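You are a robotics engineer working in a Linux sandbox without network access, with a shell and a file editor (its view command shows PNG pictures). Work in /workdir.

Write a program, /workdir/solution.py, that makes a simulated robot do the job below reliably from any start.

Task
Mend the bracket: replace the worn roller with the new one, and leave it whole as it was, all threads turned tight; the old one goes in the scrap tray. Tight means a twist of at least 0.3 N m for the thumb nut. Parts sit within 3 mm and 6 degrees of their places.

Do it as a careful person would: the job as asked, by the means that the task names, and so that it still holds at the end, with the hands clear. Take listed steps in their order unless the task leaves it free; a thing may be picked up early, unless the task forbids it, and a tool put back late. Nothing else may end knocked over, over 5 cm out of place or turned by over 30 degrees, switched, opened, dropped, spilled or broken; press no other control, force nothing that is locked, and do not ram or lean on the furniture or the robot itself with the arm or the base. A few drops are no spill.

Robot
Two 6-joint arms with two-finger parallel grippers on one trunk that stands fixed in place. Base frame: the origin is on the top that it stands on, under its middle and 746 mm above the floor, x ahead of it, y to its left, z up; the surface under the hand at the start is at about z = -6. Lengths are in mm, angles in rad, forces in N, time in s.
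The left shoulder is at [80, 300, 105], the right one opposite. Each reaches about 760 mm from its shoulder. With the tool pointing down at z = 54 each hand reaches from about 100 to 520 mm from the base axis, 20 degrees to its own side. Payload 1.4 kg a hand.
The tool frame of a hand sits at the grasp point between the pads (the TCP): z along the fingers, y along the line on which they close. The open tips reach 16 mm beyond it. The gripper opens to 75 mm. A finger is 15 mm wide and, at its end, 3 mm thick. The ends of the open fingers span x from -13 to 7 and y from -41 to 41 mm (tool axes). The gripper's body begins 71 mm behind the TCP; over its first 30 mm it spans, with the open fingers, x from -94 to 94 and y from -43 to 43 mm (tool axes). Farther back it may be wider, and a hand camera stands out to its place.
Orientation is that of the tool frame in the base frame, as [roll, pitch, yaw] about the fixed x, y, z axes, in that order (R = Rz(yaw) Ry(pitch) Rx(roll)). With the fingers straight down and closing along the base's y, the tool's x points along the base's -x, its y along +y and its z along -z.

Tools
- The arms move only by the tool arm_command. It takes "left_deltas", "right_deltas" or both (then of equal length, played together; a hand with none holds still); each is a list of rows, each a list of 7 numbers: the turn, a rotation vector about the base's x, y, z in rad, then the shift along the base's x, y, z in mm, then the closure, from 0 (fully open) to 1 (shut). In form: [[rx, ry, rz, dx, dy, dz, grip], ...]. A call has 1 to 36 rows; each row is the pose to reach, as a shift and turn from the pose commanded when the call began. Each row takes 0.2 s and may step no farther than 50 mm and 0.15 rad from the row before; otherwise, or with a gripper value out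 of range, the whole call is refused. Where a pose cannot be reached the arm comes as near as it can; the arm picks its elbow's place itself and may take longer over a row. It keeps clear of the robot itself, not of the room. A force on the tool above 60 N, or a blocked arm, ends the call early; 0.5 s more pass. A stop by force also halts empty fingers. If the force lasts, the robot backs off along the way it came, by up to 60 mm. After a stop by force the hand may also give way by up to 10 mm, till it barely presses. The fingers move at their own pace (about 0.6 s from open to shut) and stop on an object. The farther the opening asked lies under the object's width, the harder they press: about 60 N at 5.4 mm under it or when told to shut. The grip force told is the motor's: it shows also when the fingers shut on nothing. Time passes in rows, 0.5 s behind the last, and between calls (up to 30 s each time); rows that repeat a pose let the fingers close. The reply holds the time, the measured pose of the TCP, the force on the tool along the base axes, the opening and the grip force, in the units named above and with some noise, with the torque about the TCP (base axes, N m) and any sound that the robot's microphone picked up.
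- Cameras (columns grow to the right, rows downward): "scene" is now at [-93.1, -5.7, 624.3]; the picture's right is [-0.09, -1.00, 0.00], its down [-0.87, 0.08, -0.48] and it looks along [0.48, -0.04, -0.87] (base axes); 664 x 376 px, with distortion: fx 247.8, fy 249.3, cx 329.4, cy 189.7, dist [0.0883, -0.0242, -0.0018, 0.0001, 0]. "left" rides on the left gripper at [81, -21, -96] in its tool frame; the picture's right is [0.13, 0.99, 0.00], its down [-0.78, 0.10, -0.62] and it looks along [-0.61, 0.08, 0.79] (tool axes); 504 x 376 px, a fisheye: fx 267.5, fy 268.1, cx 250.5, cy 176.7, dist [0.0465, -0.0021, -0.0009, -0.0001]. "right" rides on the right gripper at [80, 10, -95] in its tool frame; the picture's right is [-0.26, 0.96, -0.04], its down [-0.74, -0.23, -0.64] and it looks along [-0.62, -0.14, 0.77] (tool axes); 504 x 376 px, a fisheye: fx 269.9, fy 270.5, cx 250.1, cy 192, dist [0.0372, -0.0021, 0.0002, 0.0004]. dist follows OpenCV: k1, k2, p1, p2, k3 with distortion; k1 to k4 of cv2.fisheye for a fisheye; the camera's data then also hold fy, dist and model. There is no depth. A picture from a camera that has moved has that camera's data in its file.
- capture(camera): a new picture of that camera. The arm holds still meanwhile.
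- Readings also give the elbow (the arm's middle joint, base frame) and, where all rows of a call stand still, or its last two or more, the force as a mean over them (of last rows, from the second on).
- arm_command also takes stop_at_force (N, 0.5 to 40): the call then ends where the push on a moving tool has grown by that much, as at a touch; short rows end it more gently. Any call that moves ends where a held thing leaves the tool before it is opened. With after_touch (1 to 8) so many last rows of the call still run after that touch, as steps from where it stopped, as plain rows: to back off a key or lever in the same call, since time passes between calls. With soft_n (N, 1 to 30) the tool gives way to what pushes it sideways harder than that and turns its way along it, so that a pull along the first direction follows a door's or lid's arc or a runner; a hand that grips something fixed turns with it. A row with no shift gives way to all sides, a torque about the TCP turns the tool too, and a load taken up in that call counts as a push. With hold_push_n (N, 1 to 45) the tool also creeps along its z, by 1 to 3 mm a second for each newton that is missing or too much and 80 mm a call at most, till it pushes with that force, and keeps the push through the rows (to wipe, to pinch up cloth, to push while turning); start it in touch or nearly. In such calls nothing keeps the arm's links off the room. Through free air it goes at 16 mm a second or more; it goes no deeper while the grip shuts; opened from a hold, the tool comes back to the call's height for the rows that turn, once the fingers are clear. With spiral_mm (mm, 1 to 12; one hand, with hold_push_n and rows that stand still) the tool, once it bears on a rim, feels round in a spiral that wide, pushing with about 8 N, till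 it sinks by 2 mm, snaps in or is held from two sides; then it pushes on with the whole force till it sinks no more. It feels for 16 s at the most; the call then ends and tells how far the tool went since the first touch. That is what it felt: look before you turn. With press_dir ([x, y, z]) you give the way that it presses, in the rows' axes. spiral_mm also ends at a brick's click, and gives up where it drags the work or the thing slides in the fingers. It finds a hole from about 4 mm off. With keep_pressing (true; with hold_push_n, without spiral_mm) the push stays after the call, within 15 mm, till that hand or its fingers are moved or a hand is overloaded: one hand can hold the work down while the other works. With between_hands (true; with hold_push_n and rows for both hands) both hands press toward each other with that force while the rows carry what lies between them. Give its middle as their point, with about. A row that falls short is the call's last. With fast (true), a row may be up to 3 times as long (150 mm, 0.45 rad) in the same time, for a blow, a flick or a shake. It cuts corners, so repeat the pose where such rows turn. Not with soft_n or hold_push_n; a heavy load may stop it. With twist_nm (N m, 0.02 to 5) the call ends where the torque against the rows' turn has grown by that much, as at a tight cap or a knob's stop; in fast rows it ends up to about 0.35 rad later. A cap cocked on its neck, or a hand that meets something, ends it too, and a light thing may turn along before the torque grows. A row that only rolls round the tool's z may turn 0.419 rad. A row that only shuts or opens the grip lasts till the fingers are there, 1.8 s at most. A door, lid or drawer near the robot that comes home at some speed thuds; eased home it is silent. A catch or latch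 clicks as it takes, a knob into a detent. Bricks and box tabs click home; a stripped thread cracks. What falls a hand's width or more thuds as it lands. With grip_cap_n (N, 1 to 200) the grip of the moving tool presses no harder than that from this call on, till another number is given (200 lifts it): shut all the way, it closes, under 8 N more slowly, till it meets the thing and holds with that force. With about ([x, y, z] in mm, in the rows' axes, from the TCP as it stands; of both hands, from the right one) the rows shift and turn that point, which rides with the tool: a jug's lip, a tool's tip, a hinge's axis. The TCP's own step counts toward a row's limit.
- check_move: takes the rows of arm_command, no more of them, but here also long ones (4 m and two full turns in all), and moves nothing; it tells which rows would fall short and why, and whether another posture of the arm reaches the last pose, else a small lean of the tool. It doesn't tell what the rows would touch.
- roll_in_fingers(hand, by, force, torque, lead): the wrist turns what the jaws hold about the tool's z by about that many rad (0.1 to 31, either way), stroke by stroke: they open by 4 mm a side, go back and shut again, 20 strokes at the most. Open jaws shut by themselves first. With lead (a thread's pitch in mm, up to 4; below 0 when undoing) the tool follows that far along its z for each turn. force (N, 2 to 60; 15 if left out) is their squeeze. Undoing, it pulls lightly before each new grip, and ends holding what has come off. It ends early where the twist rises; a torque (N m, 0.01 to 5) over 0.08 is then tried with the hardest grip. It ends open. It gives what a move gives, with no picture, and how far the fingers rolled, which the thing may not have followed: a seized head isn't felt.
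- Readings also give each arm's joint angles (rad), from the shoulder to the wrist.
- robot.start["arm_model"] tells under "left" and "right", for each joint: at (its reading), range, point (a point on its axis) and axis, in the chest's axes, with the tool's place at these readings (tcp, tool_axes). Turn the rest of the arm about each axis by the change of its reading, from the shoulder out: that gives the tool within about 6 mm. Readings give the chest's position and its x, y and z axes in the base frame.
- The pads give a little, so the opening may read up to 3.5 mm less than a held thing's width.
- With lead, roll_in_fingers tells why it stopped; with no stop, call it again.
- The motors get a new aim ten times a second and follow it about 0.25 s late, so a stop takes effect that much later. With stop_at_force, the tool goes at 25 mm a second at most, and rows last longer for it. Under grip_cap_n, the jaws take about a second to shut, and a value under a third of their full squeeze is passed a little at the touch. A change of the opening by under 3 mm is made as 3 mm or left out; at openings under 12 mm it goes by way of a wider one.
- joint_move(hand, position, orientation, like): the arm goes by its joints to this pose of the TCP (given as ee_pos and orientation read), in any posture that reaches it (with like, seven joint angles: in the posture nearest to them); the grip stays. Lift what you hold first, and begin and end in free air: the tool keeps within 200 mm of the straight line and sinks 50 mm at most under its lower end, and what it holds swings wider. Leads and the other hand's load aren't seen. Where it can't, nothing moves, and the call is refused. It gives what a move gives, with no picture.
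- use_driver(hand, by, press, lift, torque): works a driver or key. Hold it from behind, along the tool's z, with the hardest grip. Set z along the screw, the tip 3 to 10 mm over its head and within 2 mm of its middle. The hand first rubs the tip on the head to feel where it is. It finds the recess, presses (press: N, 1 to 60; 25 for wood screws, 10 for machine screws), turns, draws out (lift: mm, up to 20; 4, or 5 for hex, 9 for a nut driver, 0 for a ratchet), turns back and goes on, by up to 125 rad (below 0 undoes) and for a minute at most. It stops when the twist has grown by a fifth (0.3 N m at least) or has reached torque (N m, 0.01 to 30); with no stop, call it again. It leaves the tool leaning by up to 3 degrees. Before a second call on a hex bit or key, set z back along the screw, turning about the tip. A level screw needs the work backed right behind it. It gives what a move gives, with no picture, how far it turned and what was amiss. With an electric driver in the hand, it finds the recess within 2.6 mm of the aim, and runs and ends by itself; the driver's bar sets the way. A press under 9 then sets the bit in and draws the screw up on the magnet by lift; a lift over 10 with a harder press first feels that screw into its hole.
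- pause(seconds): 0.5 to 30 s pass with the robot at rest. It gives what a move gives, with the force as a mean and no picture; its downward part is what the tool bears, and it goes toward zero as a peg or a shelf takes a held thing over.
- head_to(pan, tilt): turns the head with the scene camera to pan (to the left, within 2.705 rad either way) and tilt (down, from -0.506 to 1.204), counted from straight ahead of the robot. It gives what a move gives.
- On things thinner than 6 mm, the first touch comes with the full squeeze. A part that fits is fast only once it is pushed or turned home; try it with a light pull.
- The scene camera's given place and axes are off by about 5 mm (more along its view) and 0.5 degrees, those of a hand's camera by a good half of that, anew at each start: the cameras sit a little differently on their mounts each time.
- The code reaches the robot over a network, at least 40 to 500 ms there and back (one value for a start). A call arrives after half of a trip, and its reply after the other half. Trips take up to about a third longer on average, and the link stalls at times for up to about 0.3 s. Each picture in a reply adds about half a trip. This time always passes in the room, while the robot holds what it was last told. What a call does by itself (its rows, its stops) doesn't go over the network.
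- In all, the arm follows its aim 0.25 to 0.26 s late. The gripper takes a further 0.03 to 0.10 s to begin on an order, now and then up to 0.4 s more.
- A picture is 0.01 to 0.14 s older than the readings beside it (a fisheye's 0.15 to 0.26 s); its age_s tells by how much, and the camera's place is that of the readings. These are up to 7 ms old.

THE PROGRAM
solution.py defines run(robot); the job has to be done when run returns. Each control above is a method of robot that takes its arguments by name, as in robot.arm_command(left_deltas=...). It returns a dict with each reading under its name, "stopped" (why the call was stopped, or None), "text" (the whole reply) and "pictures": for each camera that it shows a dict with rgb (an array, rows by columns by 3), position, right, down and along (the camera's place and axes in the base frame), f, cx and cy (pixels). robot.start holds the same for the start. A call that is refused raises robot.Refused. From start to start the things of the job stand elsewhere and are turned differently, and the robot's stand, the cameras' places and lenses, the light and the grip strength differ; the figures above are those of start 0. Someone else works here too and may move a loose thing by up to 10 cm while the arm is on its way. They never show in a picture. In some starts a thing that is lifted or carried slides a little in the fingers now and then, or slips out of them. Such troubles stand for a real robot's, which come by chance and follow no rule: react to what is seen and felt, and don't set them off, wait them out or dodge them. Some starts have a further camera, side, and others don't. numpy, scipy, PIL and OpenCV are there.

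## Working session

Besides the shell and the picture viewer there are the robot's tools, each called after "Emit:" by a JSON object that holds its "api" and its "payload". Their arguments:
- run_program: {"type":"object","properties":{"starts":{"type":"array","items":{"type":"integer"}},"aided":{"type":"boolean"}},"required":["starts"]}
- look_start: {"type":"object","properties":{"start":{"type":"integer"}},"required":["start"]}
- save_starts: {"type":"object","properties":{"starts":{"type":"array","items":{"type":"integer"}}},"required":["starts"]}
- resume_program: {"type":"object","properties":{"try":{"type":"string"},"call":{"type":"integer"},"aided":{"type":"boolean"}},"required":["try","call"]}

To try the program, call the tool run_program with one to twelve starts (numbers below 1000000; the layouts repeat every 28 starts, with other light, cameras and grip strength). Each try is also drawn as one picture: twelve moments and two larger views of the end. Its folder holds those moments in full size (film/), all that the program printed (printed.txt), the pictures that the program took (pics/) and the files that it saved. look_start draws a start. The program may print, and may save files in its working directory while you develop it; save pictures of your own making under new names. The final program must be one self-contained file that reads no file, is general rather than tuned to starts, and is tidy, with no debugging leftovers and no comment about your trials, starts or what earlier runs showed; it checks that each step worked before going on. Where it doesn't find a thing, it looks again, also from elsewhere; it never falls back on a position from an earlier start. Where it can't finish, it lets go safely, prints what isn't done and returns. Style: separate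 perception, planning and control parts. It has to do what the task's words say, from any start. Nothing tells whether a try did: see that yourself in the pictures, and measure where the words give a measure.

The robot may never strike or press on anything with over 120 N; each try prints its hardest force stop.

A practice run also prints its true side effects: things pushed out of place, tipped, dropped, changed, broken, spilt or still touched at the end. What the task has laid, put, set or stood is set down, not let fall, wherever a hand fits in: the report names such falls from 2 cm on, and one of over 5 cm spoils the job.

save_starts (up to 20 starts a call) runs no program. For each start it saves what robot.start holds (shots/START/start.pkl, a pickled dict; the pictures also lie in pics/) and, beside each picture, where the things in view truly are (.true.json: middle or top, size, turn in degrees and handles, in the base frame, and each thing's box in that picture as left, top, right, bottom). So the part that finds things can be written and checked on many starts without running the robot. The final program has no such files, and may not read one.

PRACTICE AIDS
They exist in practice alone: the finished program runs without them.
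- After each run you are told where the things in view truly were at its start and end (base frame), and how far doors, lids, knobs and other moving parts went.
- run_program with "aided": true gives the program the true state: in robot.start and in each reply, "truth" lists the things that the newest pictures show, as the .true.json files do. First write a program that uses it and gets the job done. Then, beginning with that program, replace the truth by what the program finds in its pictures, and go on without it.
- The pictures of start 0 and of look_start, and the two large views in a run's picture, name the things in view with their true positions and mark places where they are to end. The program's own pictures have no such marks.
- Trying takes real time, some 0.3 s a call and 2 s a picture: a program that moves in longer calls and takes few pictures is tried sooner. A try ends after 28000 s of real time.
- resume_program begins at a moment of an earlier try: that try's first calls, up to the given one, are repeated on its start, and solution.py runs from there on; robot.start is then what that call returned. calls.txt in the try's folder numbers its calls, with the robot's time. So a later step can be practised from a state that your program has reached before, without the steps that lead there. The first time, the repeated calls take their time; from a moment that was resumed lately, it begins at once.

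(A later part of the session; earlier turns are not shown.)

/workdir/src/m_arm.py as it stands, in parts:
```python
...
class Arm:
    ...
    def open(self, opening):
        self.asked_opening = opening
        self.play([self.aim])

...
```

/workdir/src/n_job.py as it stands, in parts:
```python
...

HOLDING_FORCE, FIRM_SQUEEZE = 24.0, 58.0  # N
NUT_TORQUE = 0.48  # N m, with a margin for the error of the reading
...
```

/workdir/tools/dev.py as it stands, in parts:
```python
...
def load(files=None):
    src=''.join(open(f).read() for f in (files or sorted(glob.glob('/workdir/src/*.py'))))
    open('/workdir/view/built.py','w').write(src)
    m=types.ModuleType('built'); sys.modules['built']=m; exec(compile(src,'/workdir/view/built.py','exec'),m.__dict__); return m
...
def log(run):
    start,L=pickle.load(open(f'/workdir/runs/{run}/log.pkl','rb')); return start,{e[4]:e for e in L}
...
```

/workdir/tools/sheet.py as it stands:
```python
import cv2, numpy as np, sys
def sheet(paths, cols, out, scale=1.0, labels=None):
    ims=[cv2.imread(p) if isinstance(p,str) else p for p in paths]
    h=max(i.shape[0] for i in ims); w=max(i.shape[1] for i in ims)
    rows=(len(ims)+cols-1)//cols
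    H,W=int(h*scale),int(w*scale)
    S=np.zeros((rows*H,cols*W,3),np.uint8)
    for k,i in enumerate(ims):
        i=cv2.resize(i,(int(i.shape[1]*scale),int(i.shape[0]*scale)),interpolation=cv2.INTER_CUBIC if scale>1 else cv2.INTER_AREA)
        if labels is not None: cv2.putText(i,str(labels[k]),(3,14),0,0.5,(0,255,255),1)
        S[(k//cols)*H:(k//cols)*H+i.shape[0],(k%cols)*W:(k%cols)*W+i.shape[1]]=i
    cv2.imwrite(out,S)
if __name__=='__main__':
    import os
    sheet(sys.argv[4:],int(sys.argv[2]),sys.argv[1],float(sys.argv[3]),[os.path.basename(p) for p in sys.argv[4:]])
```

```bash
cd /workdir; sed -n 480,580p src/n_job.py; cat src/g_scene.py
```

```text
        else:
            self.reach_down_to(part, self.planner.post_grasp(self.worker, part))
            self.grip(self.worker, part)
        self.slide_down(part, SEATS[part.kind] + THREAD_LENGTH * (part.kind is NUT))

    def install(self, part):
        self.track_down(part)
        if part.rise is None:
            self.fetch(self.worker, part, self.scene.on_bracket(part.post, HOVER))
            self.worker.sounds = ""
        if part.kind is NUT:
            with self.plate_held(part) as strokes:
                self.put_on_post(part)
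                self.screw_on(part, *strokes)
        else:
            self.put_on_post(part)
            self.release(part, rise=UNSEATED)
        if part.kind is RING:
            self.press_on_ring(part)
        self.look_at_post(part)
        if not part.seated:
            raise Trouble(f"the {part.name} isn't on its seat")

    def build_up(self, parts):
        for part in parts:
            if not part.seated:
                self.install(part)

    def locate_tray(self):
        self.scene.tray = next((tray for tray in map(find_tray, self.look_around()) if tray is not None), None)
        if self.scene.tray is None:
            raise Trouble("the scrap tray can't be found")

    def lay_in_tray(self, part):
        scene = self.scene
        arm = min(self.arms, key=lambda arm: norm(scene.tray[:3, 3] - arm.foot))
        self.fetch(arm, part, raised(scene.tray, TRAY_FLOOR))
        for _ in range(3):
            self.make_way(arm)
            pose = self.planner.setting(arm, part.kind, inv(part.grip), raised(scene.tray, TRAY_FLOOR))[0]
            arm.travel(arm.overhead(pose @ inv(part.grip)))
            if scene.spot_tray(scene.photo(arm)) and norm((scene.tray - pose)[:2, 3]) < 25:
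                pose[:2, 3] = scene.tray[:2, 3]
                arm.move(arm.overhead(pose @ inv(part.grip)))
                return self.set_down(part, pose)
            self.go_to_rest(arm)
            self.locate_tray()
        raise Trouble("the scrap tray isn't where it was seen")

    def scrap(self, part):
        if self.scene.tray is None:
            self.locate_tray()
        self.track_down(part)
        if part.rise is not None:
            self.take_off(part)
        if not self.scene.in_tray(part):
            self.lay_in_tray(part)
        if not self.scene.in_tray(part):
            raise Trouble(f"the {part.name} isn't in the scrap tray")

    def withdraw(self):
        for arm in self.arms:
            self.go_to_rest(arm)

    def steps(self):
        """What is to be done after a first look: pairs of words and an action."""
        parts = self.scene.parts
        stack = [parts[kind, post] for kind in (NUT, BUSH) for post in (-POST_X, POST_X)]
        stack += [parts[IDLER, 0], parts[BRACE, 0], parts[SPACER, self.post], parts[RING, self.post]]
        steps = [(f"take off the {part.name}", functools.partial(self.remove, part)) for part in stack]
        steps += [("scrap the worn roller", functools.partial(self.scrap, parts[WORN_ROLLER, self.post]))]
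        stack = [parts[ROLLER, self.post]] + stack[::-1]
        steps += [(f"fit the {part.name}", functools.partial(self.build_up, stack[:number + 1]))
                  for number, part in enumerate(stack)]
        return steps + [("take the hands clear", self.withdraw)]

    def attempt(self, words, action):
        for _ in range(ATTEMPTS):
            try:
                action()
                return True
            except (Trouble, self.scene.robot.Refused) as trouble:
                print(f"While trying to {words}: {trouble}")
        return False

    def give_up(self, undone):
        print("Not done:", "; ".join(undone))
        for arm in self.arms:
            self.attempt("lay down what is held", lambda: arm.load and self.lay_aside(arm.load))
        self.attempt("take the hands clear", self.withdraw)


def run(robot):
    job = Job(robot)
    if not job.attempt("find the things", job.get_bearings):
        return job.give_up(["the whole repair"])
    steps = job.steps()
    for number, (words, action) in enumerate(steps):
        if not job.attempt(words, action):
            return job.give_up([words for words, _ in steps[number:]])
    print("The roller is replaced and both thumb nuts are tight.")
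# ======================================================================================
# Perception: where the things are
# ======================================================================================

FOUND = 0.72  # the share of a part's edges that has to show in a picture
UNSEATED = 0.01  # the rise of a part that is at its seat but not known to be home


class Part:
    """One part. It is held by an arm, on its post at some rise over its seat, lying at a pose, or lost."""

    def __init__(self, name, kind, post=0.0, rise=0.0):
        self.name, self.kind, self.post, self.rise = name, kind, post, rise
        self.pose = self.holder = self.grip = self.first_grip = self.grip_doubt = self.last_at = None
        self.holes, self.decoys, self.is_askew = {post + x for x in kind.holes}, [], False

    @property
    def seated(self):
        return self.rise == 0 and not self.holder

    @property
    def span(self):
        return self.kind.span(inv(self.grip))

    def take(self, arm, grasp):
        self.grip = self.first_grip = inv(grasp)
        self.grip_doubt = spread(1.0, 0.3, 0.5, 0.005, 0.008, 1e-4 if self.kind.is_round else 0.006)
        self.holder, self.pose, self.rise, self.is_askew, arm.load = arm, None, None, False, self

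    def lose(self, pose):
        self.pose, self.rise, self.last_at = None, None, pose[:3, 3]


class Scene:
    """What is known of the bracket, its parts, the tray and the table, and the looking that updates it."""

    def __init__(self, robot, calibration, arms):
        self.robot, self.calibration, self.arms = robot, calibration, arms
        self.parts = {(kind, post): Part(name, kind, post) for post in (-POST_X, POST_X) for name, kind in (
            ("retaining ring", RING), ("spacer", SPACER), ("bush", BUSH), ("thumb nut", NUT))}
        self.parts[BRACE, 0] = Part("axle brace", BRACE)
        self.parts[IDLER, 0] = Part("idler arm", IDLER)
        self.tray, self.bracket_found = None, False
        self.bare = np.zeros(GRID.shape[:2], bool)
        self.fixed_cameras = [name for name in robot.start["pictures"] if name not in calibration.chains]
        for arm in arms:
            mount, quality = find_mount(robot.start["pictures"][arm.side], arm.stated_mount, arm.opening)
            calibration.mounts[arm.side] = mount if quality > 0.5 else arm.stated_mount

    @property
    def size(self):
        return self.calibration.size

    def on_bracket(self, x, z, y=0.0):
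        return self.calibration.bracket @ pose_of(np.array([x, y, z]) * self.size)

    def seat(self, part):
        return self.on_bracket(part.post, SEATS[part.kind])

    def pose(self, part):
        if part.holder:
            return part.holder.tool @ part.grip
        return part.pose if part.rise is None else raised(self.seat(part), part.rise)

    def bracket_model(self, but=None):
        parts = [part for part in self.parts.values() if part.seated and part is not but]
        return [(PLATE, self.calibration.bracket)] + [(part.kind.mounted, self.seat(part)) for part in parts]

    def loose_model(self, but=None, held=True):
        parts = [part for part in self.parts.values() if part is not but and not part.seated
                 and (held if part.holder else self.pose(part) is not None)]
        return [(part.kind.solids, self.pose(part)) for part in parts] + [(TRAY, self.tray)] * (self.tray is not None)

    def over_plate(self, point):
        return (np.abs(apply(inv(self.calibration.bracket), point)[:2]) < PLATE[0].core * self.size).all()

    def in_tray(self, part):
        return part.pose is not None and (np.abs((inv(self.tray) @ part.pose)[:2, 3]) < TRAY[0].core).all()

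    def photo(self, arm, picture=None):
        picture = picture or arm.picture()
        photo = Photo(picture, self.calibration.camera(arm.side, arm.angles))
        for corners in hand_pieces(arm.opening):
            photo.block(apply(arm.tool, corners), 3)
        for other in self.arms:
            if other is not arm:
                photo.block_balls(*other.balls())
        return photo

    def fixed_photos(self, pictures=None):
        for name in self.fixed_cameras:
            picture = (pictures or self.robot.capture(camera=name)["pictures"])[name]
            photo = Photo(picture, raised(stated_pose(picture), TABLE_UNDER_BASE))
            for arm in self.arms:
                photo.block_balls(*arm.balls())
            yield photo

    def find_bracket(self, photo, guesses=None, doubt=spread(5, 5, 15, 0.01, 0.01, 0.03)):
        """Looks for the bracket near some guesses, or for the whole of it anywhere in a photo."""
        best, found = 0.62, None
        back = inv(self.calibration.bracket)
        for guess in guesses or bracket_guesses(photo):
            model = [(solids, guess @ back @ pose) for solids, pose in self.bracket_model()]
            match = photo.match(model, self.size, doubt, good=0.7)
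            if match.quality > best and match.count > 150:
                pose = guess @ nudge(match.offset)
                best, found = match.quality, flat_pose(*photo.on_level(photo.pixels(pose[:3, 3]), 0)[:2], yaw_of(pose))
        if found is not None:
            self.calibration.place_bracket(found)
            self.bracket_found = True
        return found is not None

    def follow_bracket(self, photo):
        guesses = [self.calibration.bracket @ flat_pose(0, 0, yaw) for yaw in (0, -0.3, 0.3, -0.6, 0.6)]
        return self.find_bracket(photo, guesses, spread(45, 45, 8, 0.01, 0.01, 0.1))

    def look_at_bracket(self, arm, shifts=(1, 10, 50)):
        """Corrects the calibration by a picture of the bracket, which may have shifted. None if it isn't seen."""
        calibration, picture = self.calibration, arm.picture()
        photo = self.photo(arm, picture)
        sensitivity = calibration.sensitivity(arm.side, arm.angles)

        def doubt(shift):
            return sensitivity @ calibration.doubt @ sensitivity.T + spread(shift, shift, 0, 0, 0, shift / 200)

        def surprise(shift):
            return match.offset @ np.linalg.solve(doubt(shift), match.offset) + np.linalg.slogdet(doubt(shift))[1]
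        for shift in shifts:
            match = photo.match(self.bracket_model(), self.size, doubt(shift), self.loose_model(), good=0.75)
            if match.count * match.quality > 40 and match.quality > 0.6:
                calibration.loosen("bracket", min(shifts, key=surprise) * np.array([1, 1, 1 / 200]))
                calibration.learn(sensitivity, match)
                return self.photo(arm, picture)
        return None

    def blueness(self, pose, photos):
        """How blue the tyre of a roller at this pose looks."""
        samples = []
        for photo in photos:
            eye = apply(inv(pose), photo.camera[:3, 3])
            band = [along(bearing(eye) + a) * 25 + UP * np.clip(eye[2], 6, 18) for a in np.linspace(-0.9, 0.9, 15)]
            points = apply(pose, np.array(band) * self.size)
            samples += list(photo.tones(points[photo.unhidden(points, self.bracket_model(), self.size)], BLUE))
        return np.median(samples) if samples else np.nan

    def has_colour(self, kind, pose, photo):
        """Tells the rollers from each other, and the brace from mere edges."""
        if kind is BRACE:
            spine, table = apply(pose, np.linspace((-80, 0, 5), (80, 0, 5), 15)), GRID[self.bare][::20]
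            table = table[photo.shows(table)]
            return len(table) == 0 or np.median(photo.tones(spine, DARK)) > np.median(photo.tones(table, DARK)) + 1.0
        return kind not in (ROLLER, WORN_ROLLER) or (self.blueness(pose, [photo]) > 0.25) == (kind is ROLLER)

    def name_rollers(self, photos):
        """Tells the worn roller from the sound one, whose tyre is blue, and adds them and the new one."""
        blueness = {post: self.blueness(self.on_bracket(post, SEATS[ROLLER]), photos) for post in (-POST_X, POST_X)}
        if not abs(blueness[POST_X] - blueness[-POST_X]) > 0.3:
            raise Trouble("the worn roller can't be told from the sound one")
        post = min(blueness, key=blueness.get)
        self.parts[ROLLER, -post] = Part("sound roller", ROLLER, -post)
        self.parts[ROLLER, post] = Part("new roller", ROLLER, post, rise=None)
        self.parts[WORN_ROLLER, post] = Part("worn roller", WORN_ROLLER, post)
        return post

    def chart_table(self, photo):
        """Adds the bare table top that a photo shows to the chart, and passes the photo on."""
        if self.bracket_found:
            beside = (np.abs(apply(inv(self.calibration.bracket), GRID)[..., :2]) - PLATE[0].core).max(-1)
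            self.bare |= Overhead(photo, 0).plain((self.bare | (beside < 80)) & (beside > 10), 0.011) & (beside > 0)
        return photo

    def room(self):
        """For each cell, its distance from places that aren't known to be free of tall things; negative in them."""
        known = gap_to(self.bracket_model()[:1] + self.loose_model(held=False), self.size, GRID) < 25
        unknown = ndimage.binary_opening(~(self.bare | known), iterations=7)
        return ndimage.distance_transform_edt(~unknown, CELL) - ndimage.distance_transform_edt(unknown, CELL)

    def is_free(self, kind, pose, photo):
        """Whether the table is still bare where a part is to lie. If not, the chart loses that place."""
        under = gap_to([(kind.solids, pose)], self.size, GRID) < 8
        things = self.bracket_model() + self.loose_model()
        points = GRID[under][photo.unhidden(GRID[under], things, self.size, margin=7)]
        free = (~at_cells(Overhead(photo, 0).plain(self.bare, 0.024), points)).sum() < 12
        self.bare &= free | ~under
        return free

    def hints(self, part, photo):
        """Patches that look like a part, each as its pixel, the level under it and its bearing."""
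        kind, supports = part.kind, self.bracket_model() + [(TRAY, self.tray)] * (self.tray is not None)
        levels, half = np.arange(100.0, -1, -1)[:, None], kind.cue.middle[2]
        alike = [apply(self.pose(other), other.kind.hull * self.size) for other in self.parts.values()
                 if other is not part and other.kind.shows(kind.colour) and self.pose(other) is not None]
        overhead = Overhead(self.chart_table(photo).without(alike), half)
        blobs = overhead.blobs(kind.colour, kind.cue.width, 30, self.room() > -kind.cue.width)
        for blob in sorted(blobs, key=lambda blob: -blob.likeness(kind.cue)):
            pixel = photo.pixels(blob.middle + UP * half)
            ray = photo.on_level(pixel, levels + half)
            first = np.argmax((gap_to(supports, self.size, ray - UP * half) < 1) | (levels[:, 0] == 0))
            if blob.likeness(kind.cue) > 0.2 and gap_to(supports, self.size, ray[first]) > 1 and \
                    all(norm(ray[first] - decoy) > 25 for decoy in part.decoys):
                yield pixel, levels[first, 0], blob.yaw

    def could_lie(self, part, pose, others):
        """Whether a part at this pose rests on something, and isn't sunk into it."""
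        hull = apply(pose, part.kind.hull * self.size)
        return -8 < np.minimum(hull[:, 2], gap_to(others, self.size, hull)).min() < 7 and \
            gap_to(others, self.size, apply(pose, part.kind.middle * self.size)) > 0

    def fit(self, part, photo, guess, doubts, least_shown):
        """The quality and the pose of a loose part's match near a guess that errs along and about level axes."""
        kind, others = part.kind, self.bracket_model() + self.loose_model(but=part)
        frame = levelled(guess @ pose_of(kind.cue.middle * self.size))
        if norm((frame - photo.camera)[:3, 3]) > 17 * kind.width or \
                photo.shows(apply(guess, kind.hull * self.size)).mean() < least_shown:
            return 0, guess
        sight = np.linspace(apply(guess, kind.hull[::8] * self.size), photo.camera[:3, 3], 20)
        near = [([solid], pose) for solids, pose in others for solid in solids
                if gap_to([([solid], pose)], self.size, sight).min() < 25]
        match = photo.match([([], frame), (kind.solids, guess)], self.size, spread(*doubts), near, good=0.85)
        pose = frame @ nudge(match.offset) @ inv(frame) @ guess
        credible = match.count > kind.width and (np.abs(match.offset) < 4 * np.array(doubts))[2:].all()
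        credible = credible and self.has_colour(kind, pose, photo) and self.could_lie(part, pose, others)
        return match.quality * credible, levelled(pose) if pose[2, 2] > np.cos(0.04) else pose

    def fits(self, part, photo, hint, fall=None):
        """Fits of a part at a hint, as it would lie level and upright, or after a fall."""
        kind, (pixel, level, yaw), (roll, pitch) = part.kind, hint, fall or (0, 0)
        lie = kind.resting(pose_of(turn=(0, pitch, 0)) @ pose_of(turn=(roll, 0, 0)), self.size, level)
        middle = apply(lie, kind.cue.middle * self.size)
        if not kind.is_round:
            turns, turn = (2, 0.08) if kind.cue.core.any() else (12, 0.18)
            doubts = (10, 6, 6, 0.25, 0.08, turn) if fall else (10, 6, 2, 0.01, 0.01, turn)
        elif abs(lie[2, 2]) < 0.5:
            turns, doubts = 8, (3, 3, 1, 0.1, 1e-4, 0.25)
        else:
            turns, doubts = 1, (5, 5, 1, 0.002, 0.002, 1e-4)
        for turn in np.arange(turns) * 2 * np.pi / turns:
            place = flat_pose(*photo.on_level(pixel, middle[2])[:2], yaw + turn)
            quality, pose = self.fit(part, photo, place @ flat_pose(*-middle[:2]) @ lie, doubts, 0.8)
            yield quality - 0.06 * bool(fall), pose

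    def refit(self, part, photo):
        """The fit of a part near where it lay last, which needs less proof than a new find."""
        tilt = 0.002 if part.pose[2, 2] > 0.9999 else 0.05
        doubts = (4, 4, 0.5, tilt, tilt, tilt) if part.kind.is_round else (4, 4, 2, tilt + 0.008, tilt + 0.008, 0.03)
        quality, pose = self.fit(part, photo, part.pose, doubts, 0.3)
        return quality + (0.17 if part.kind.is_round else 0.1) * is_upright(pose), pose

    def spot(self, part, photo):
        """Looks for a loose part in a photo, first where it lay last, and notes its pose."""
        best = (0, None) if part.pose is None else self.refit(part, photo)
        if best[0] < FOUND or not is_upright(best[1]):
            hints, room = list(itertools.islice(self.hints(part, photo), 4)), self.room()
            for falls, hint in itertools.product(([None], part.kind.falls), hints):
                fits = (fit for fall in falls if best[0] < 0.9 for fit in self.fits(part, photo, hint, fall))
                on_table = (fit for fit in fits if at_cells(room, fit[1][:3, 3]) > 20 - 1.3 * part.kind.cue.width)
                best = max([best, *on_table], key=score_of)
        if best[0] >= FOUND:
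            part.pose = best[1]
        return best[0] >= FOUND or self.spot_in_tray(part, photo)

    def spot_in_tray(self, part, photo):
        """Looks for the worn roller as a patch of its size that covers the tray's red floor."""
        if part.kind is not WORN_ROLLER or self.tray is None:
            return False
        points = GRID + 20 * UP
        floor = (np.abs(apply(inv(self.tray), GRID)[..., :2]) < TRAY[0].core - 8).all(-1) & photo.shows(points)
        redness = photo.tones(points, RED)
        red = np.percentile(redness[floor], 80) if floor.sum() > 600 else 0
        depth = ndimage.distance_transform_edt(floor & ndimage.binary_closing(redness < 0.75 * red, iterations=2), CELL)
        if red < 0.65 or not 20 < depth.max() < 40:
            return False
        part.pose = flat_pose(*GRID[depth == depth.max()][0, :2], z=TRAY_FLOOR)
        return True

    def spot_tray(self, photo):
        tray = find_tray(photo)
        self.tray = self.tray if tray is None else tray
        return tray is not None

    def gauge(self, part, photo):
        """Measures how a held part sits in the fingers. Tells whether it was seen there."""
        model = [([solid.tinted(EITHER) for solid in part.kind.solids], self.pose(part))]
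        loose = spread(3, 0.5, 3, 0.01, 0.04, 1e-4 if part.kind.is_round else 0.015)
        match = photo.match(model, self.size, loose, good=0.85)
        if match.quality < 0.55 or match.offset[2] > 5 or norm(match.offset[:3]) > 12:
            return False
        expected = six_of(inv(part.grip) @ part.first_grip)
        surprise = match.offset - expected
        if surprise @ np.linalg.solve(part.grip_doubt + inv(match.information + inv(loose)), surprise) > 30:
            part.first_grip = part.grip = part.grip @ nudge(match.offset)
        else:
            firmness = inv(part.grip_doubt)
            blend = np.linalg.solve(match.information + firmness, match.pull + firmness @ expected)
            part.grip = part.grip @ nudge(blend)
        return True

    def match_on_post(self, part, photo, rise, doubt):
        model = [(part.kind.mounted, raised(self.seat(part), rise))]
        others = self.bracket_model(but=part) + self.loose_model(but=part)
        tilt = 0.02 if rise else 0.005
        return photo.match(model, self.size, spread(0.4, 0.4, doubt, tilt, tilt, 0.005), others, good=0.85)

    def height_over_seat(self, part, photo):
        """How far a part that is on its post stands above its seat; None if it isn't seen there."""
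        best = 0.48, None
        for guess in np.arange(0, POST_TOP - SEATS[part.kind], 8):
            if best[0] < 0.8:
                match = self.match_on_post(part, photo, guess, 4)
                rise = guess + match.offset[2]
                best = max(best, ((match.quality - 0.15 * bool(guess)) * (rise > -4), rise), key=score_of)
        return best[1]

    def missing_under(self, part, photo):
        """The part on which this one is to lie, if a photo shows that it is gone."""
        below = [other for other in self.parts.values()
                 if other.seated and other.last_at is not None and other.holes & part.holes]
        for other in sorted(below, key=lambda other: SEATS[other.kind])[-1:]:
            match = self.match_on_post(other, photo, 0, 2)
            if match.count >= 15 and match.quality < 0.25:
                return other
        return None
```

```bash
cd /workdir; cat tools/build.sh tools/tr.sh tools/why.sh tools/drop.py tools/ed.py; ls tools runs | tr '\n' ' '
```

```text
#!/bin/bash
# build.sh [run step [stop]] [extra files via EXTRA]
cd /workdir
{ cat src/*.py; echo; if [ -n "$1" -a "$1" != "-" ]; then echo "RESUME=('$1',$2)"; else echo RESUME=None; fi; echo "STOP=${3:-None}"; cat $EXTRA tools/rec.py; } > solution.py
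python -m py_compile solution.py && { [ -n "$1" -a "$1" != "-" ] && grep "== step $2 " runs/$1/trace.txt; true; }
#!/bin/bash
# tr.sh run from to : compact trace between call numbers
awk -v a=${2:-0} -v b=${3:-99999} '{n=($1=="#")?$2:$1; if (n+0>0) cur=n+0; if ((cur>=a&&cur<=b)) print}' /workdir/runs/$1/trace.txt | sed -E 's/ +/ /g; s/\[ /[/g; s/ \]/]/g; s/ play//; s/<(attempt|remove|install)//g; s/_m<//; s/look_at_bracket<look_at_bracket/bracket/; s/ err \[[^]]*\]/'"${ERR:+&}"'/' | cut -c1-${W:-190}
#!/bin/bash
# why.sh run pattern [calls before] [nth] : the trace before a trouble, without the fits
l=$(grep -n "$2" /workdir/runs/$1/trace.txt | grep -v '   #' | sed -n "${4:-1}p" | cut -d: -f1)
n=$(head -$l /workdir/runs/$1/trace.txt | awk '$1+0>0{n=$1} END{print n}')
/workdir/tools/tr.sh $1 $((n-${3:-8})) $n | grep -v 'fit<fits'

# ---- development only: lets carried parts fall on purpose, to practise finding them again
_travel=Arm.travel; _drops={}
def _dropping(self,tool,opening=None):
    if 'rng' not in _drops:
        _drops['rng']=r=np.random.default_rng(int(_R[0].start['pictures']['scene']['rgb'].sum())+DROP_SEED); _drops['todo']=list(r.choice(DROP_STEPS,DROP_COUNT,replace=DROP_COUNT>len(DROP_STEPS)))
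    k=_K[0]-1
    if self.load and k in _drops['todo']:
        _drops['todo'].remove(k); up,over=self.overhead(self.goal),self.overhead(tool)
        way=self.line(self.goal,up,20); arc=self.arc(up,over); way+=arc[:int(len(arc)*_drops['rng'].uniform(0.1,1))]
        self.follow(way[:-2] or way); self.goal=way[-1]
        steps=self._steps([self.reach(t) for t in way[-2:]],1); rows=self._rows(steps)
        for row in rows[self.side+'_deltas']: row[6]=float(1-(self.load.kind.width+8)/75)
        self.robot.arm_command(**rows); self.aim=steps[-1]; print('DROP',k,self.load.name,(apply(inv(self.calibration.bracket),tips_of(self.goal))).round())
        return self.open(self.load.kind.width+8)
    return _travel(self,tool,opening)
Arm.travel=_dropping
import glob
def rep(old,new):
    hits=[(p,open(p).read()) for p in sorted(glob.glob('/workdir/src/*.py'))]
    hits=[(p,s) for p,s in hits if old in s]
    assert len(hits)==1 and hits[0][1].count(old)==1,(len(hits),old)
    open(hits[0][0],'w').write(hits[0][1].replace(old,new))
def between(a,b,new):
    "replaces from a up to (not including) b"
    hits=[(p,open(p).read()) for p in sorted(glob.glob('/workdir/src/*.py'))]
    hits=[(p,s) for p,s in hits if a in s]
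    assert len(hits)==1 and hits[0][1].count(a)==1,(len(hits),a)
    p,s=hits[0]; i=s.index(a); k=s.index(b,i+1) if b else len(s)
    open(p,'w').write(s[:i]+new+s[k:])
runs: 003_start0 004_start0 004_start12 004_start25 004_start4 006_start19 007_start19 008_start19 009_start0 009_start19 010_start19 011_start19 012_start19 013_start19 014_start19 015_start19 016_start30 016_start37 016_start41 016_start46 016_start48 016_start49 016_start50 016_start51 017_start48 018_start102 018_start107 018_start42 018_start55 018_start69 018_start76 018_start77 018_start78 019_start0 020_start104 020_start105 020_start32 020_start33 020_start34 020_start35 020_start36 020_start38 020_start39 020_start40 020_start43 020_start98 021_start104 021_start36 021_start39 021_start43 022_start112 022_start113 022_start115 022_start130 022_start133 022_start163 022_start44 022_start45 022_start47 022_start52 022_start53 022_start54 023_start161 023_start57 023_start59 023_start60 023_start61 023_start62 023_start63 023_start64 023_start66 023_start67 023_start68 023_start72  tools: aims.py build.sh cam.py dev.py drop.py ed.py exp1.py exp2.py exp3.py exp_base.py expx.py fingerfit.py fits.py fric.py geo1.py geo2.py geo3.py kin.py kinerr.py kinerr2.py model.py onetry.py plot.py pulls.py rec.py sheet.py show.py slides.py spotset.py t_calib.py t_disc.py t_find.py t_hand.py t_hint.py t_hold.py t_lag.py t_post.py t_reach.py t_refit.py t_search.py t_shape.py t_spot.py t_stiff.py t_tray.py t_worn.py tr.sh truth.py unused.py vs.py why.sh zoom.py 
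```

```bash
cd /workdir; sed -i 's/HOLDING_FORCE, FIRM_SQUEEZE = 24.0, 58.0/HOLDING_FORCE, FIRM_SQUEEZE = 16.0, 58.0/' src/n_job.py; cat tools/dev.py | head -60; python - <<'E'
import sys; sys.path.insert(0,'tools')
from dev import *
import pickle
L=pickle.load(open('runs/023_start63/log.pkl','rb'))
print(type(L),len(L)); 
for e in L[34:40]:
    print(e if not isinstance(e,dict) else {k:(v if k!='pictures' else '..') for k,v in e.items()})
    print()
E
```

```text
import sys,glob,types,pickle,numpy as np,cv2
sys.path.insert(0,'/workdir/tools')
from sheet import sheet
np.set_printoptions(precision=2,suppress=True,linewidth=200)
def load(files=None):
    src=''.join(open(f).read() for f in (files or sorted(glob.glob('/workdir/src/*.py'))))
    open('/workdir/view/built.py','w').write(src)
    m=types.ModuleType('built'); sys.modules['built']=m; exec(compile(src,'/workdir/view/built.py','exec'),m.__dict__); return m
def draw(photo,pts=None,z=2,rot=True,col=(0,255,0),im=None):
    if im is None: im=cv2.resize(photo.rgb.clip(0,255).astype(np.uint8)[:,:,::-1],None,fx=z,fy=z,interpolation=cv2.INTER_CUBIC)
    if pts is not None and len(pts):
        for u in photo.pixels(pts): cv2.circle(im,tuple(np.round(((u+0.5)*z-0.5)*8).astype(int)),7,col,-1,cv2.LINE_AA,3)
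    return cv2.rotate(im,cv2.ROTATE_180) if rot else im
class FakeRobot:
    class Refused(Exception): pass
    def check_move(s,**k): return {'text':'every row is in reach'}
def state(m,run,k):
    R=FakeRobot()
    class U(pickle.Unpickler):
        def persistent_load(s,key): return R if key=='robot' else m.__dict__[key]
    n,start,d=U(open(f'/workdir/runs/{run}/state{k}.pkl','rb')).load()
    R.start=start
    j=m.Job.__new__(m.Job); j.__dict__.update(d)
    for p in j.scene.parts.values():
        for k,v in dict(last_at=None,is_askew=False,holes={p.post+x for x in p.kind.holes}).items(): p.__dict__.setdefault(k,v)
    j.planner.__dict__.setdefault('failed_presses',[])
    return j
def log(run):
    start,L=pickle.load(open(f'/workdir/runs/{run}/log.pkl','rb')); return start,{e[4]:e for e in L}
def pic(L,n):
    p=dict(list(L[n][2]['pictures'].values())[0]); p['rgb']=cv2.imdecode(p['rgb'],1); return p
def at_pic(m,j,L,n):
    "sets the arm to where it was at capture n and gives the photo"
    side=L[n][1]['camera']; arm=[a for a in j.arms if a.side==side][0]
    for k in range(n,min(L)-1,-1):
        if 'left_opening' in L[k][2]:
            for a in j.arms: a._read(L[k][2])
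            break
    p=pic(L,n); arm.angles=arm.chain.inverse(m.stated_pose(p)@m.inv(arm.stated_mount),arm.angles)
    return j.scene.photo(arm,p)
<class 'tuple'> 2
```

```bash
cd /workdir; cat tools/rec.py; ERR=1 W=240 tools/tr.sh 023_start63 33 52
```

```text
# ---- development only: records every call, traces, checkpoints
import pickle as _pickle, time as _time, traceback as _tb, sys as _sys
_T0=_time.time()
class _Rec:
    def __init__(s,robot): s._r=robot; s.start=robot.start; s.Refused=robot.Refused; s.log=[]; s.truth=robot.start.get('truth'); s.n=0; s.views=[]; s.t=0; s.last=robot.start
    def __getattr__(s,name):
        def call(**kw):
            t=_time.time(); s.n+=1
            if t-_T0>5400: print('CUT OFF'); raise SystemExit
            r=getattr(s._r,name)(**kw); q=dict(r); s.truth=r.get('truth',s.truth); s.t=r.get('time',s.t); s.last=r if 'left_opening' in r else s.last
            q['pictures']={k:{**p,'rgb':cv2.imencode('.png',p['rgb'])[1]} for k,p in r.get('pictures',{}).items()}
            for p in r.get('pictures',{}).values(): p['n']=s.n
            s.log.append((name,kw,q,_time.time()-t,s.n))
            ex=[l[:230] for l in r['text'].split('\n') if not l.startswith(('left_','right_','time','chest','head','taken','stops so far','every row is in')) and 'joints allow' not in l]
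            if ex: print('   #',s.n,name,ex)
            return r
        return call
_G=globals(); _J=[None]; _R=[None]
class _P(_pickle.Pickler):
    def persistent_id(s,o):
        if isinstance(o,_Rec): return 'robot'
        if isinstance(o,(Kind,type)):
            for k,v in _G.items():
                if v is o and (isinstance(o,Kind) or o.__module__==Kind.__module__): return k
class _U(_pickle.Unpickler):
    def persistent_load(s,k): return _R[0] if k=='robot' else _G[k]
def _st(a):
    sc=_J[0].scene; B=inv(sc.calibration.bracket); T=B@a.tool; e=six_of(inv(a.goal@TO_TIPS)@a.tool@TO_TIPS)*[1,1,1,1e3,1e3,1e3]
    t=f"{a.side[0]} tips {(tips_of(T)/sc.size).round(1)} err {e.round(1)} F {_R[0].last.get(a.side+'_ft_force')} Tz {a.twist} g {_R[0].last.get(a.side+'_grip_force')} o {a.opening}"
    if a.load: P=B@sc.pose(a.load); t+=f" part {(apply(P,[(x*sc.size,0,0) for x in a.load.kind.holes])/sc.size).round(1).ravel()}"
    return t
def _trace(cls,name,after):
    f=getattr(cls,name)
    def g(*a,**k):
        r=f(*a,**k); t=after(r,*a,**k)
        if t: print(f' {_R[0].n} {name}',t)
        return r
    setattr(cls,name,g)
def _caller():
    f=_sys._getframe(); out=[]
    while f and len(out)<3:
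        if f.f_code.co_name not in('g','<lambda>','_caller','follow','<genexpr>'): out.append(f.f_code.co_name)
        f=f.f_back
    return '<'.join(out)
_pi=Photo.__init__
def _init(s,picture,camera): _pi(s,picture,camera); s.n=picture.get('n',0)
Photo.__init__=_init
def _m(m,ph,model,size,doubt,others=(),good=1):
    mo=model[0][1]@nudge(m.offset)@inv(model[0][1])
    _R[0].views.append(dict(n=ph.n,tag=_caller(),camera=ph.camera,pose=mo@model[0][1],size=size,pts=ph.edges([(q,mo@p) for q,p in model],size,others)[0],blocked=np.packbits(ph.blocked)))
    return f"[{_caller()}] n={m.count} q={m.quality:.2f} {(m.offset*[1,1,1,57,57,57]).round(1)}"
_trace(Photo,'match',_m)
_trace(Arm,'play',lambda r,a,*x,**k:f'[{_caller()}] '+_st(a))
_trace(Scene,'gauge',lambda r,s,part,ph:f'{r} '+_st(part.holder))
_trace(Scene,'spot',lambda r,s,part,ph,**k:f'{part.name} {r} '+(str(part.pose[:3,3].round(1)) if r else ''))
_at=Job.attempt; _K=[-1]
def _attempt(s,words,action):
    _J[0]=s; R=_R[0]
    if _K[0]<RESUME[1] if RESUME else False: _K[0]+=1; return True
    if STOP is not None and _K[0]>=STOP: raise SystemExit
    print(f'== step {_K[0]} {words} call {R.n} t {R.t} size {s.scene.size:.4f} bracket',s.scene.calibration.state[-3:]*[1,1,57.3]); _P(open(f'state{_K[0]}.pkl','wb')).dump((R.n,R.start,s.__dict__)); _K[0]+=1
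    return _at(s,words,action)
Job.attempt=_attempt
_ji=Job.__init__
def _jinit(s,robot):
    if not RESUME: return _ji(s,robot)
    robot.n,robot.start,d=_U(open(f'/workdir/runs/{RESUME[0]}/state{RESUME[1]}.pkl','rb')).load(); _ji(s,robot); s.__dict__.update(d); s.arms[0].other,s.arms[1].other=s.arms[::-1]
Job.__init__=_jinit
_run=run
def run(robot):
    np.set_printoptions(precision=2,suppress=True,linewidth=250)
    R=_R[0]=_Rec(robot); t=_time.time(); out=_sys.stdout; _sys.stdout=open('trace.txt','w',buffering=1)
    try: _run(R)
    except SystemExit: pass
    except Exception: print('CRASH',_tb.format_exc().replace('\n','\nCRASH '))
    finally:
        _sys.stdout=out; L=open('trace.txt').read().split('\n')
        print('\n'.join(l[:200] for l in L if l and not l.startswith((' ','==')))[-900:]); print([l[:60] for l in L if l.startswith('==')][-1:])
        _pickle.dump((R.start,R.log),open('log.pkl','wb')); _pickle.dump(R.views,open('views.pkl','wb')); print('real',round(_time.time()-t),'cpu',round(_time.process_time()))
Arm.sounds=""
Handler.holding=False
Part.is_askew=False
Part.last_at=None
Planner.failed_presses=[]
Arm.fell_short=False
Arm.twist=0
 34 [move<touch_plate<plate_held] l tips [-37.9 -42.9 26.4] err [-1. 5.3 -0.9 -16.5 -4.1 0.9] F [-0.5, 1.1, 1.5] Tz -0.03 g 0.0 o 13.5
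 # 35 arm_command ['stopped in row 9 (left hand): the arm was blocked (hand on something outside); the commanded pose is now the measured one']
While trying to take off the thumb nut: the left arm was stopped in row 9 (left hand): the arm was blocked (hand on something outside); the commanded pose is now the measured one
 37 [move<travel<_dropping] l tips [-45.9 -47.6 100.1] err [4.6 -36.9 1.7 123.2 10.2 -0.6] F [-0.3, 1.0, -1.4] Tz 0.01 g 0.2 o 13.5
 38 [travel<_dropping<hover] l tips [-111.6 -115.4 128.] err [0.8 -32.6 5.4 117.6 4.7 -12.5] F [0.1, 0.1, 0.3] Tz -0.01 g 0.0 o 74.7
 39 [settle<travel<_dropping] l tips [-106.9 -110.4 138.7] err [0.3 -20.4 5.5 70.8 5.7 5.6] F [1.0, 0.2, 0.1] Tz -0.04 g 0.0 o 74.7
 40 [settle<travel<_dropping] l tips [-107.5 -109. 139.2] err [1.6 -19.7 5.7 68.8 6.7 5.] F [0.3, 1.3, -1.1] Tz -0.06 g 0.1 o 74.7
 41 [settle<travel<_dropping] l tips [-108.2 -108.3 139.] err [2.5 -19.8 5.7 68.8 6.7 5.] F [-0.1, -0.4, 0.1] Tz 0.02 g 0.1 o 74.7
While trying to take off the thumb nut: something is in the left hand's way
 43 [travel<_dropping<go_to_rest] r tips [276.7 -118.2 188.6] err [0.1 0.6 -1.2 0.7 -135.8 -4.9] F [-0.6, 1.3, -1.7] Tz 0.0 g 0.2 o 75.0
 44 [travel<_dropping<hover] l tips [13.5 -120. 135.1] err [5.7 -25.1 4. 100.6 -1. -10.5] F [0.3, 0.6, -0.3] Tz 0.04 g 0.0 o 74.7
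 45 [settle<travel<_dropping] l tips [17.1 -114.7 143.1] err [3.7 -15.5 4.9 68.7 -5.5 -17.3] F [-0.5, 1.8, 0.1] Tz 0.03 g 0.1 o 74.7
 46 [settle<travel<_dropping] l tips [18.3 -114.6 142.8] err [2.7 -15.5 5.5 66.8 -5.3 -17.3] F [0.6, 0.8, 0.4] Tz -0.03 g 0.1 o 74.7
 47 [settle<travel<_dropping] l tips [18.1 -114.3 142.9] err [3. -15.3 5.6 66.8 -5.3 -17.3] F [0.1, 0.8, 0.4] Tz 0.0 g 0.2 o 74.7
While trying to take off the thumb nut: something is in the left hand's way
 49 [travel<_dropping<go_to_rest] r tips [126.9 -90.4 187.1] err [-0.6 -1.4 0.2 -6.6 -133.8 -0.9] F [0.0, 0.1, 0.3] Tz -0.04 g 0.1 o 75.0
 50 [travel<_dropping<hover] l tips [-192.4 -94.3 135.] err [1.3 23.3 7.9 138.8 4.3 -4.1] F [0.1, -0.9, 0.0] Tz -0.01 g 0.0 o 74.7
 51 [settle<travel<_dropping] l tips [-188.7 -90. 144.] err [0.9 13.2 6.3 67.1 8.9 -12.7] F [-1.7, 1.4, -1.5] Tz 0.02 g 0.1 o 74.7
 52 [settle<travel<_dropping] l tips [-189.2 -89.2 143.7] err [-0. 13.3 6.7 64.1 7.6 -14.] F [-1.4, 0.8, -0.4] Tz 0.06 g 0.1 o 74.7
```

```bash
cd /workdir; python - <<'E'
import sys; sys.path.insert(0,'tools')
from dev import *
s,L=log('023_start63')
for n in (33,34,35,36,37,43):
    e=L[n]; kw={k:(np.round(v[-1],3),len(v)) if isinstance(v,list) else v for k,v in e[1].items()}
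    print(n,e[0],kw); print(e[2]['text'].replace('\n',' | ')[:1100]); print()
E
```

```text
33 check_move {'right_deltas': (array([ -0.03,   0.09,   2.13, 138.06, 186.12, -76.92,   0.  ]), 18)}
every row is in reach

34 arm_command {'left_deltas': (array([  0.  ,   0.  ,   0.  ,  -0.14,  -0.32, -10.42,   0.81]), 4)}
time: 61.2 | left_ee_pos: [322.7, -146.9, 27.7] | left_orientation: [2.131, 0.139, 0.619] | left_ft_force: [-0.5, 1.1, 1.5] | left_torque: [-0.01, 0.01, -0.03] | left_opening: 13.5 | left_grip_force: 0.0 | left_joint angles: [1.154, 0.482, 0.0, 2.115, -0.469, 1.669, -1.346] | left_elbow: [117.8, 170.1, 338.9] | right_ee_pos: [247.2, -308.6, 190.7] | right_orientation: [-3.108, 0.107, 3.141] | right_ft_force: [0.4, 0.1, -0.1] | right_torque: [0.01, -0.03, -0.01] | right_opening: 75.0 | right_grip_force: 0.0 | right_joint angles: [-0.016, -0.215, 0.0, 1.74, 1.51, 1.602, -0.016] | right_elbow: [24.1, -299.1, 363.0] | left joints allow a turn about the tool's z of: [0.698, -3.491] | chest position: [0.0, 0.0, 104.9] | chest axes: [[1.0, 0.0, 0.0], [0.0, 1.0, 0.0], [0.0, 0.0, 1.0]] | head pan, tilt: [-0.091, 1.03]

35 arm_command {'left_deltas': (array([   0.62,    0.46,    0.1 ,  -85.14,  153.89, -162.74,    0.81]), 9)}
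time: 64.2 | left_ee_pos: [328.0, -151.7, 37.2] | left_orientation: [2.063, 0.192, 0.642] | left_ft_force: [-0.8, 0.1, 1.8] | left_torque: [0.1, 0.08, 0.1] | left_opening: 13.5 | left_grip_force: 0.1 | left_joint angles: [1.148, 0.489, 0.0, 2.122, -0.553, 1.674, -1.299] | left_elbow: [119.1, 169.0, 337.9] | right_ee_pos: [247.3, -308.4, 190.7] | right_orientation: [-3.108, 0.107, 3.141] | right_ft_force: [-0.4, 0.1, 0.9] | right_torque: [0.0, -0.01, -0.02] | right_opening: 75.0 | right_grip_force: 0.0 | right_joint angles: [-0.016, -0.215, 0.0, 1.74, 1.51, 1.602, -0.016] | right_elbow: [24.1, -299.1, 363.0] | left joints allow a turn about the tool's z of: [0.698, -3.316] | chest position: [0.0, 0.1, 104.9] | chest axes: [[1.0, 0.0001, 0.0], [-0.0001, 1.0, 0.0], [0.0, 0.0, 1.0]] | head pan, tilt: [-0.091, 1.03] | stops so far: 1 | stopped in row 9 (left hand): the arm was blocked (hand on something outside); the commanded pose is now the measured one

36 check_move {'right_deltas': (array([ -0.03,   0.09,   2.12, 138.04, 185.97, -75.88,   0.  ]), 21), 'left_deltas': (array([ 0.1 ,  0.01, -0.03,  1.64,  3.99, -3.2 ,  0.81]), 21)}
every row is in reach

37 arm_command {'left_deltas': (array([ 0.  ,  0.  , -0.  ,  1.19,  0.37, 93.09,  0.81]), 5)}
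time: 68.3 | left_ee_pos: [320.5, -138.5, 99.6] | left_orientation: [2.189, 0.183, 0.66] | left_ft_force: [-0.3, 1.0, -1.4] | left_torque: [0.01, -0.08, 0.01] | left_opening: 13.5 | left_grip_force: 0.2 | left_joint angles: [1.147, 0.288, 0.0, 1.99, -0.099, 1.66, -1.286] | left_elbow: [99.1, 213.1, 358.0] | right_ee_pos: [247.3, -308.6, 190.7] | right_orientation: [-3.108, 0.107, 3.141] | right_ft_force: [0.2, 0.4, 0.3] | right_torque: [0.02, -0.03, -0.01] | right_opening: 75.0 | right_grip_force: 0.1 | right_joint angles: [-0.016, -0.215, 0.0, 1.74, 1.51, 1.602, -0.016] | right_elbow: [24.1, -299.1, 363.0] | left joints allow a turn about the tool's z of: [0.698, -3.316] | chest position: [0.0, 0.0, 104.9] | chest axes: [[1.0, 0.0, 0.0], [0.0, 1.0, 0.0], [0.0, 0.0, 1.0]] | head pan, tilt: [-0.091, 1.03] | stops so far: 1

43 arm_command {'right_deltas': (array([  -0.01,    0.01,   -0.8 ,  -61.16, -128.83,    0.48,    0.  ]), 10)}
time: 79.0 | left_ee_pos: [277.0, -67.3, 136.6] | left_orientation: [2.22, 0.126, 0.63] | left_ft_force: [-0.3, -0.7, 0.1] | left_mean force: [-0.2, 0.24, -0.29] | left_torque: [0.02, -0.02, 0.02] | left_opening: 74.7 | left_grip_force: 0.0 | left_joint angles: [1.183, -0.063, 0.0, 2.204, 0.079, 1.689, -1.325] | left_elbow: [60.9, 297.1, 369.0] | right_ee_pos: [185.9, -436.8, 191.7] | right_orientation: [-3.093, 0.103, 2.342] | right_ft_force: [-0.6, 1.3, -1.7] | right_mean force: [0.28, -0.18, -0.01] | right_torque: [-0.02, -0.02, 0.0] | right_opening: 75.0 | right_grip_force: 0.2 | right_joint angles: [-0.785, -0.216, 0.0, 1.738, 1.518, 1.621, 0.014] | right_elbow: [33.8, -274.1, 362.9] | right joints allow a turn about the tool's z of: [1.396, -1.396] | chest position: [0.0, 0.0, 104.9] | chest axes: [[1.0, 0.0, 0.0], [0.0, 1.0, 0.0], [0.0,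 0.0, 1.0]] | head pan, tilt: [-0.091, 1.03] | stops so far: 1
```

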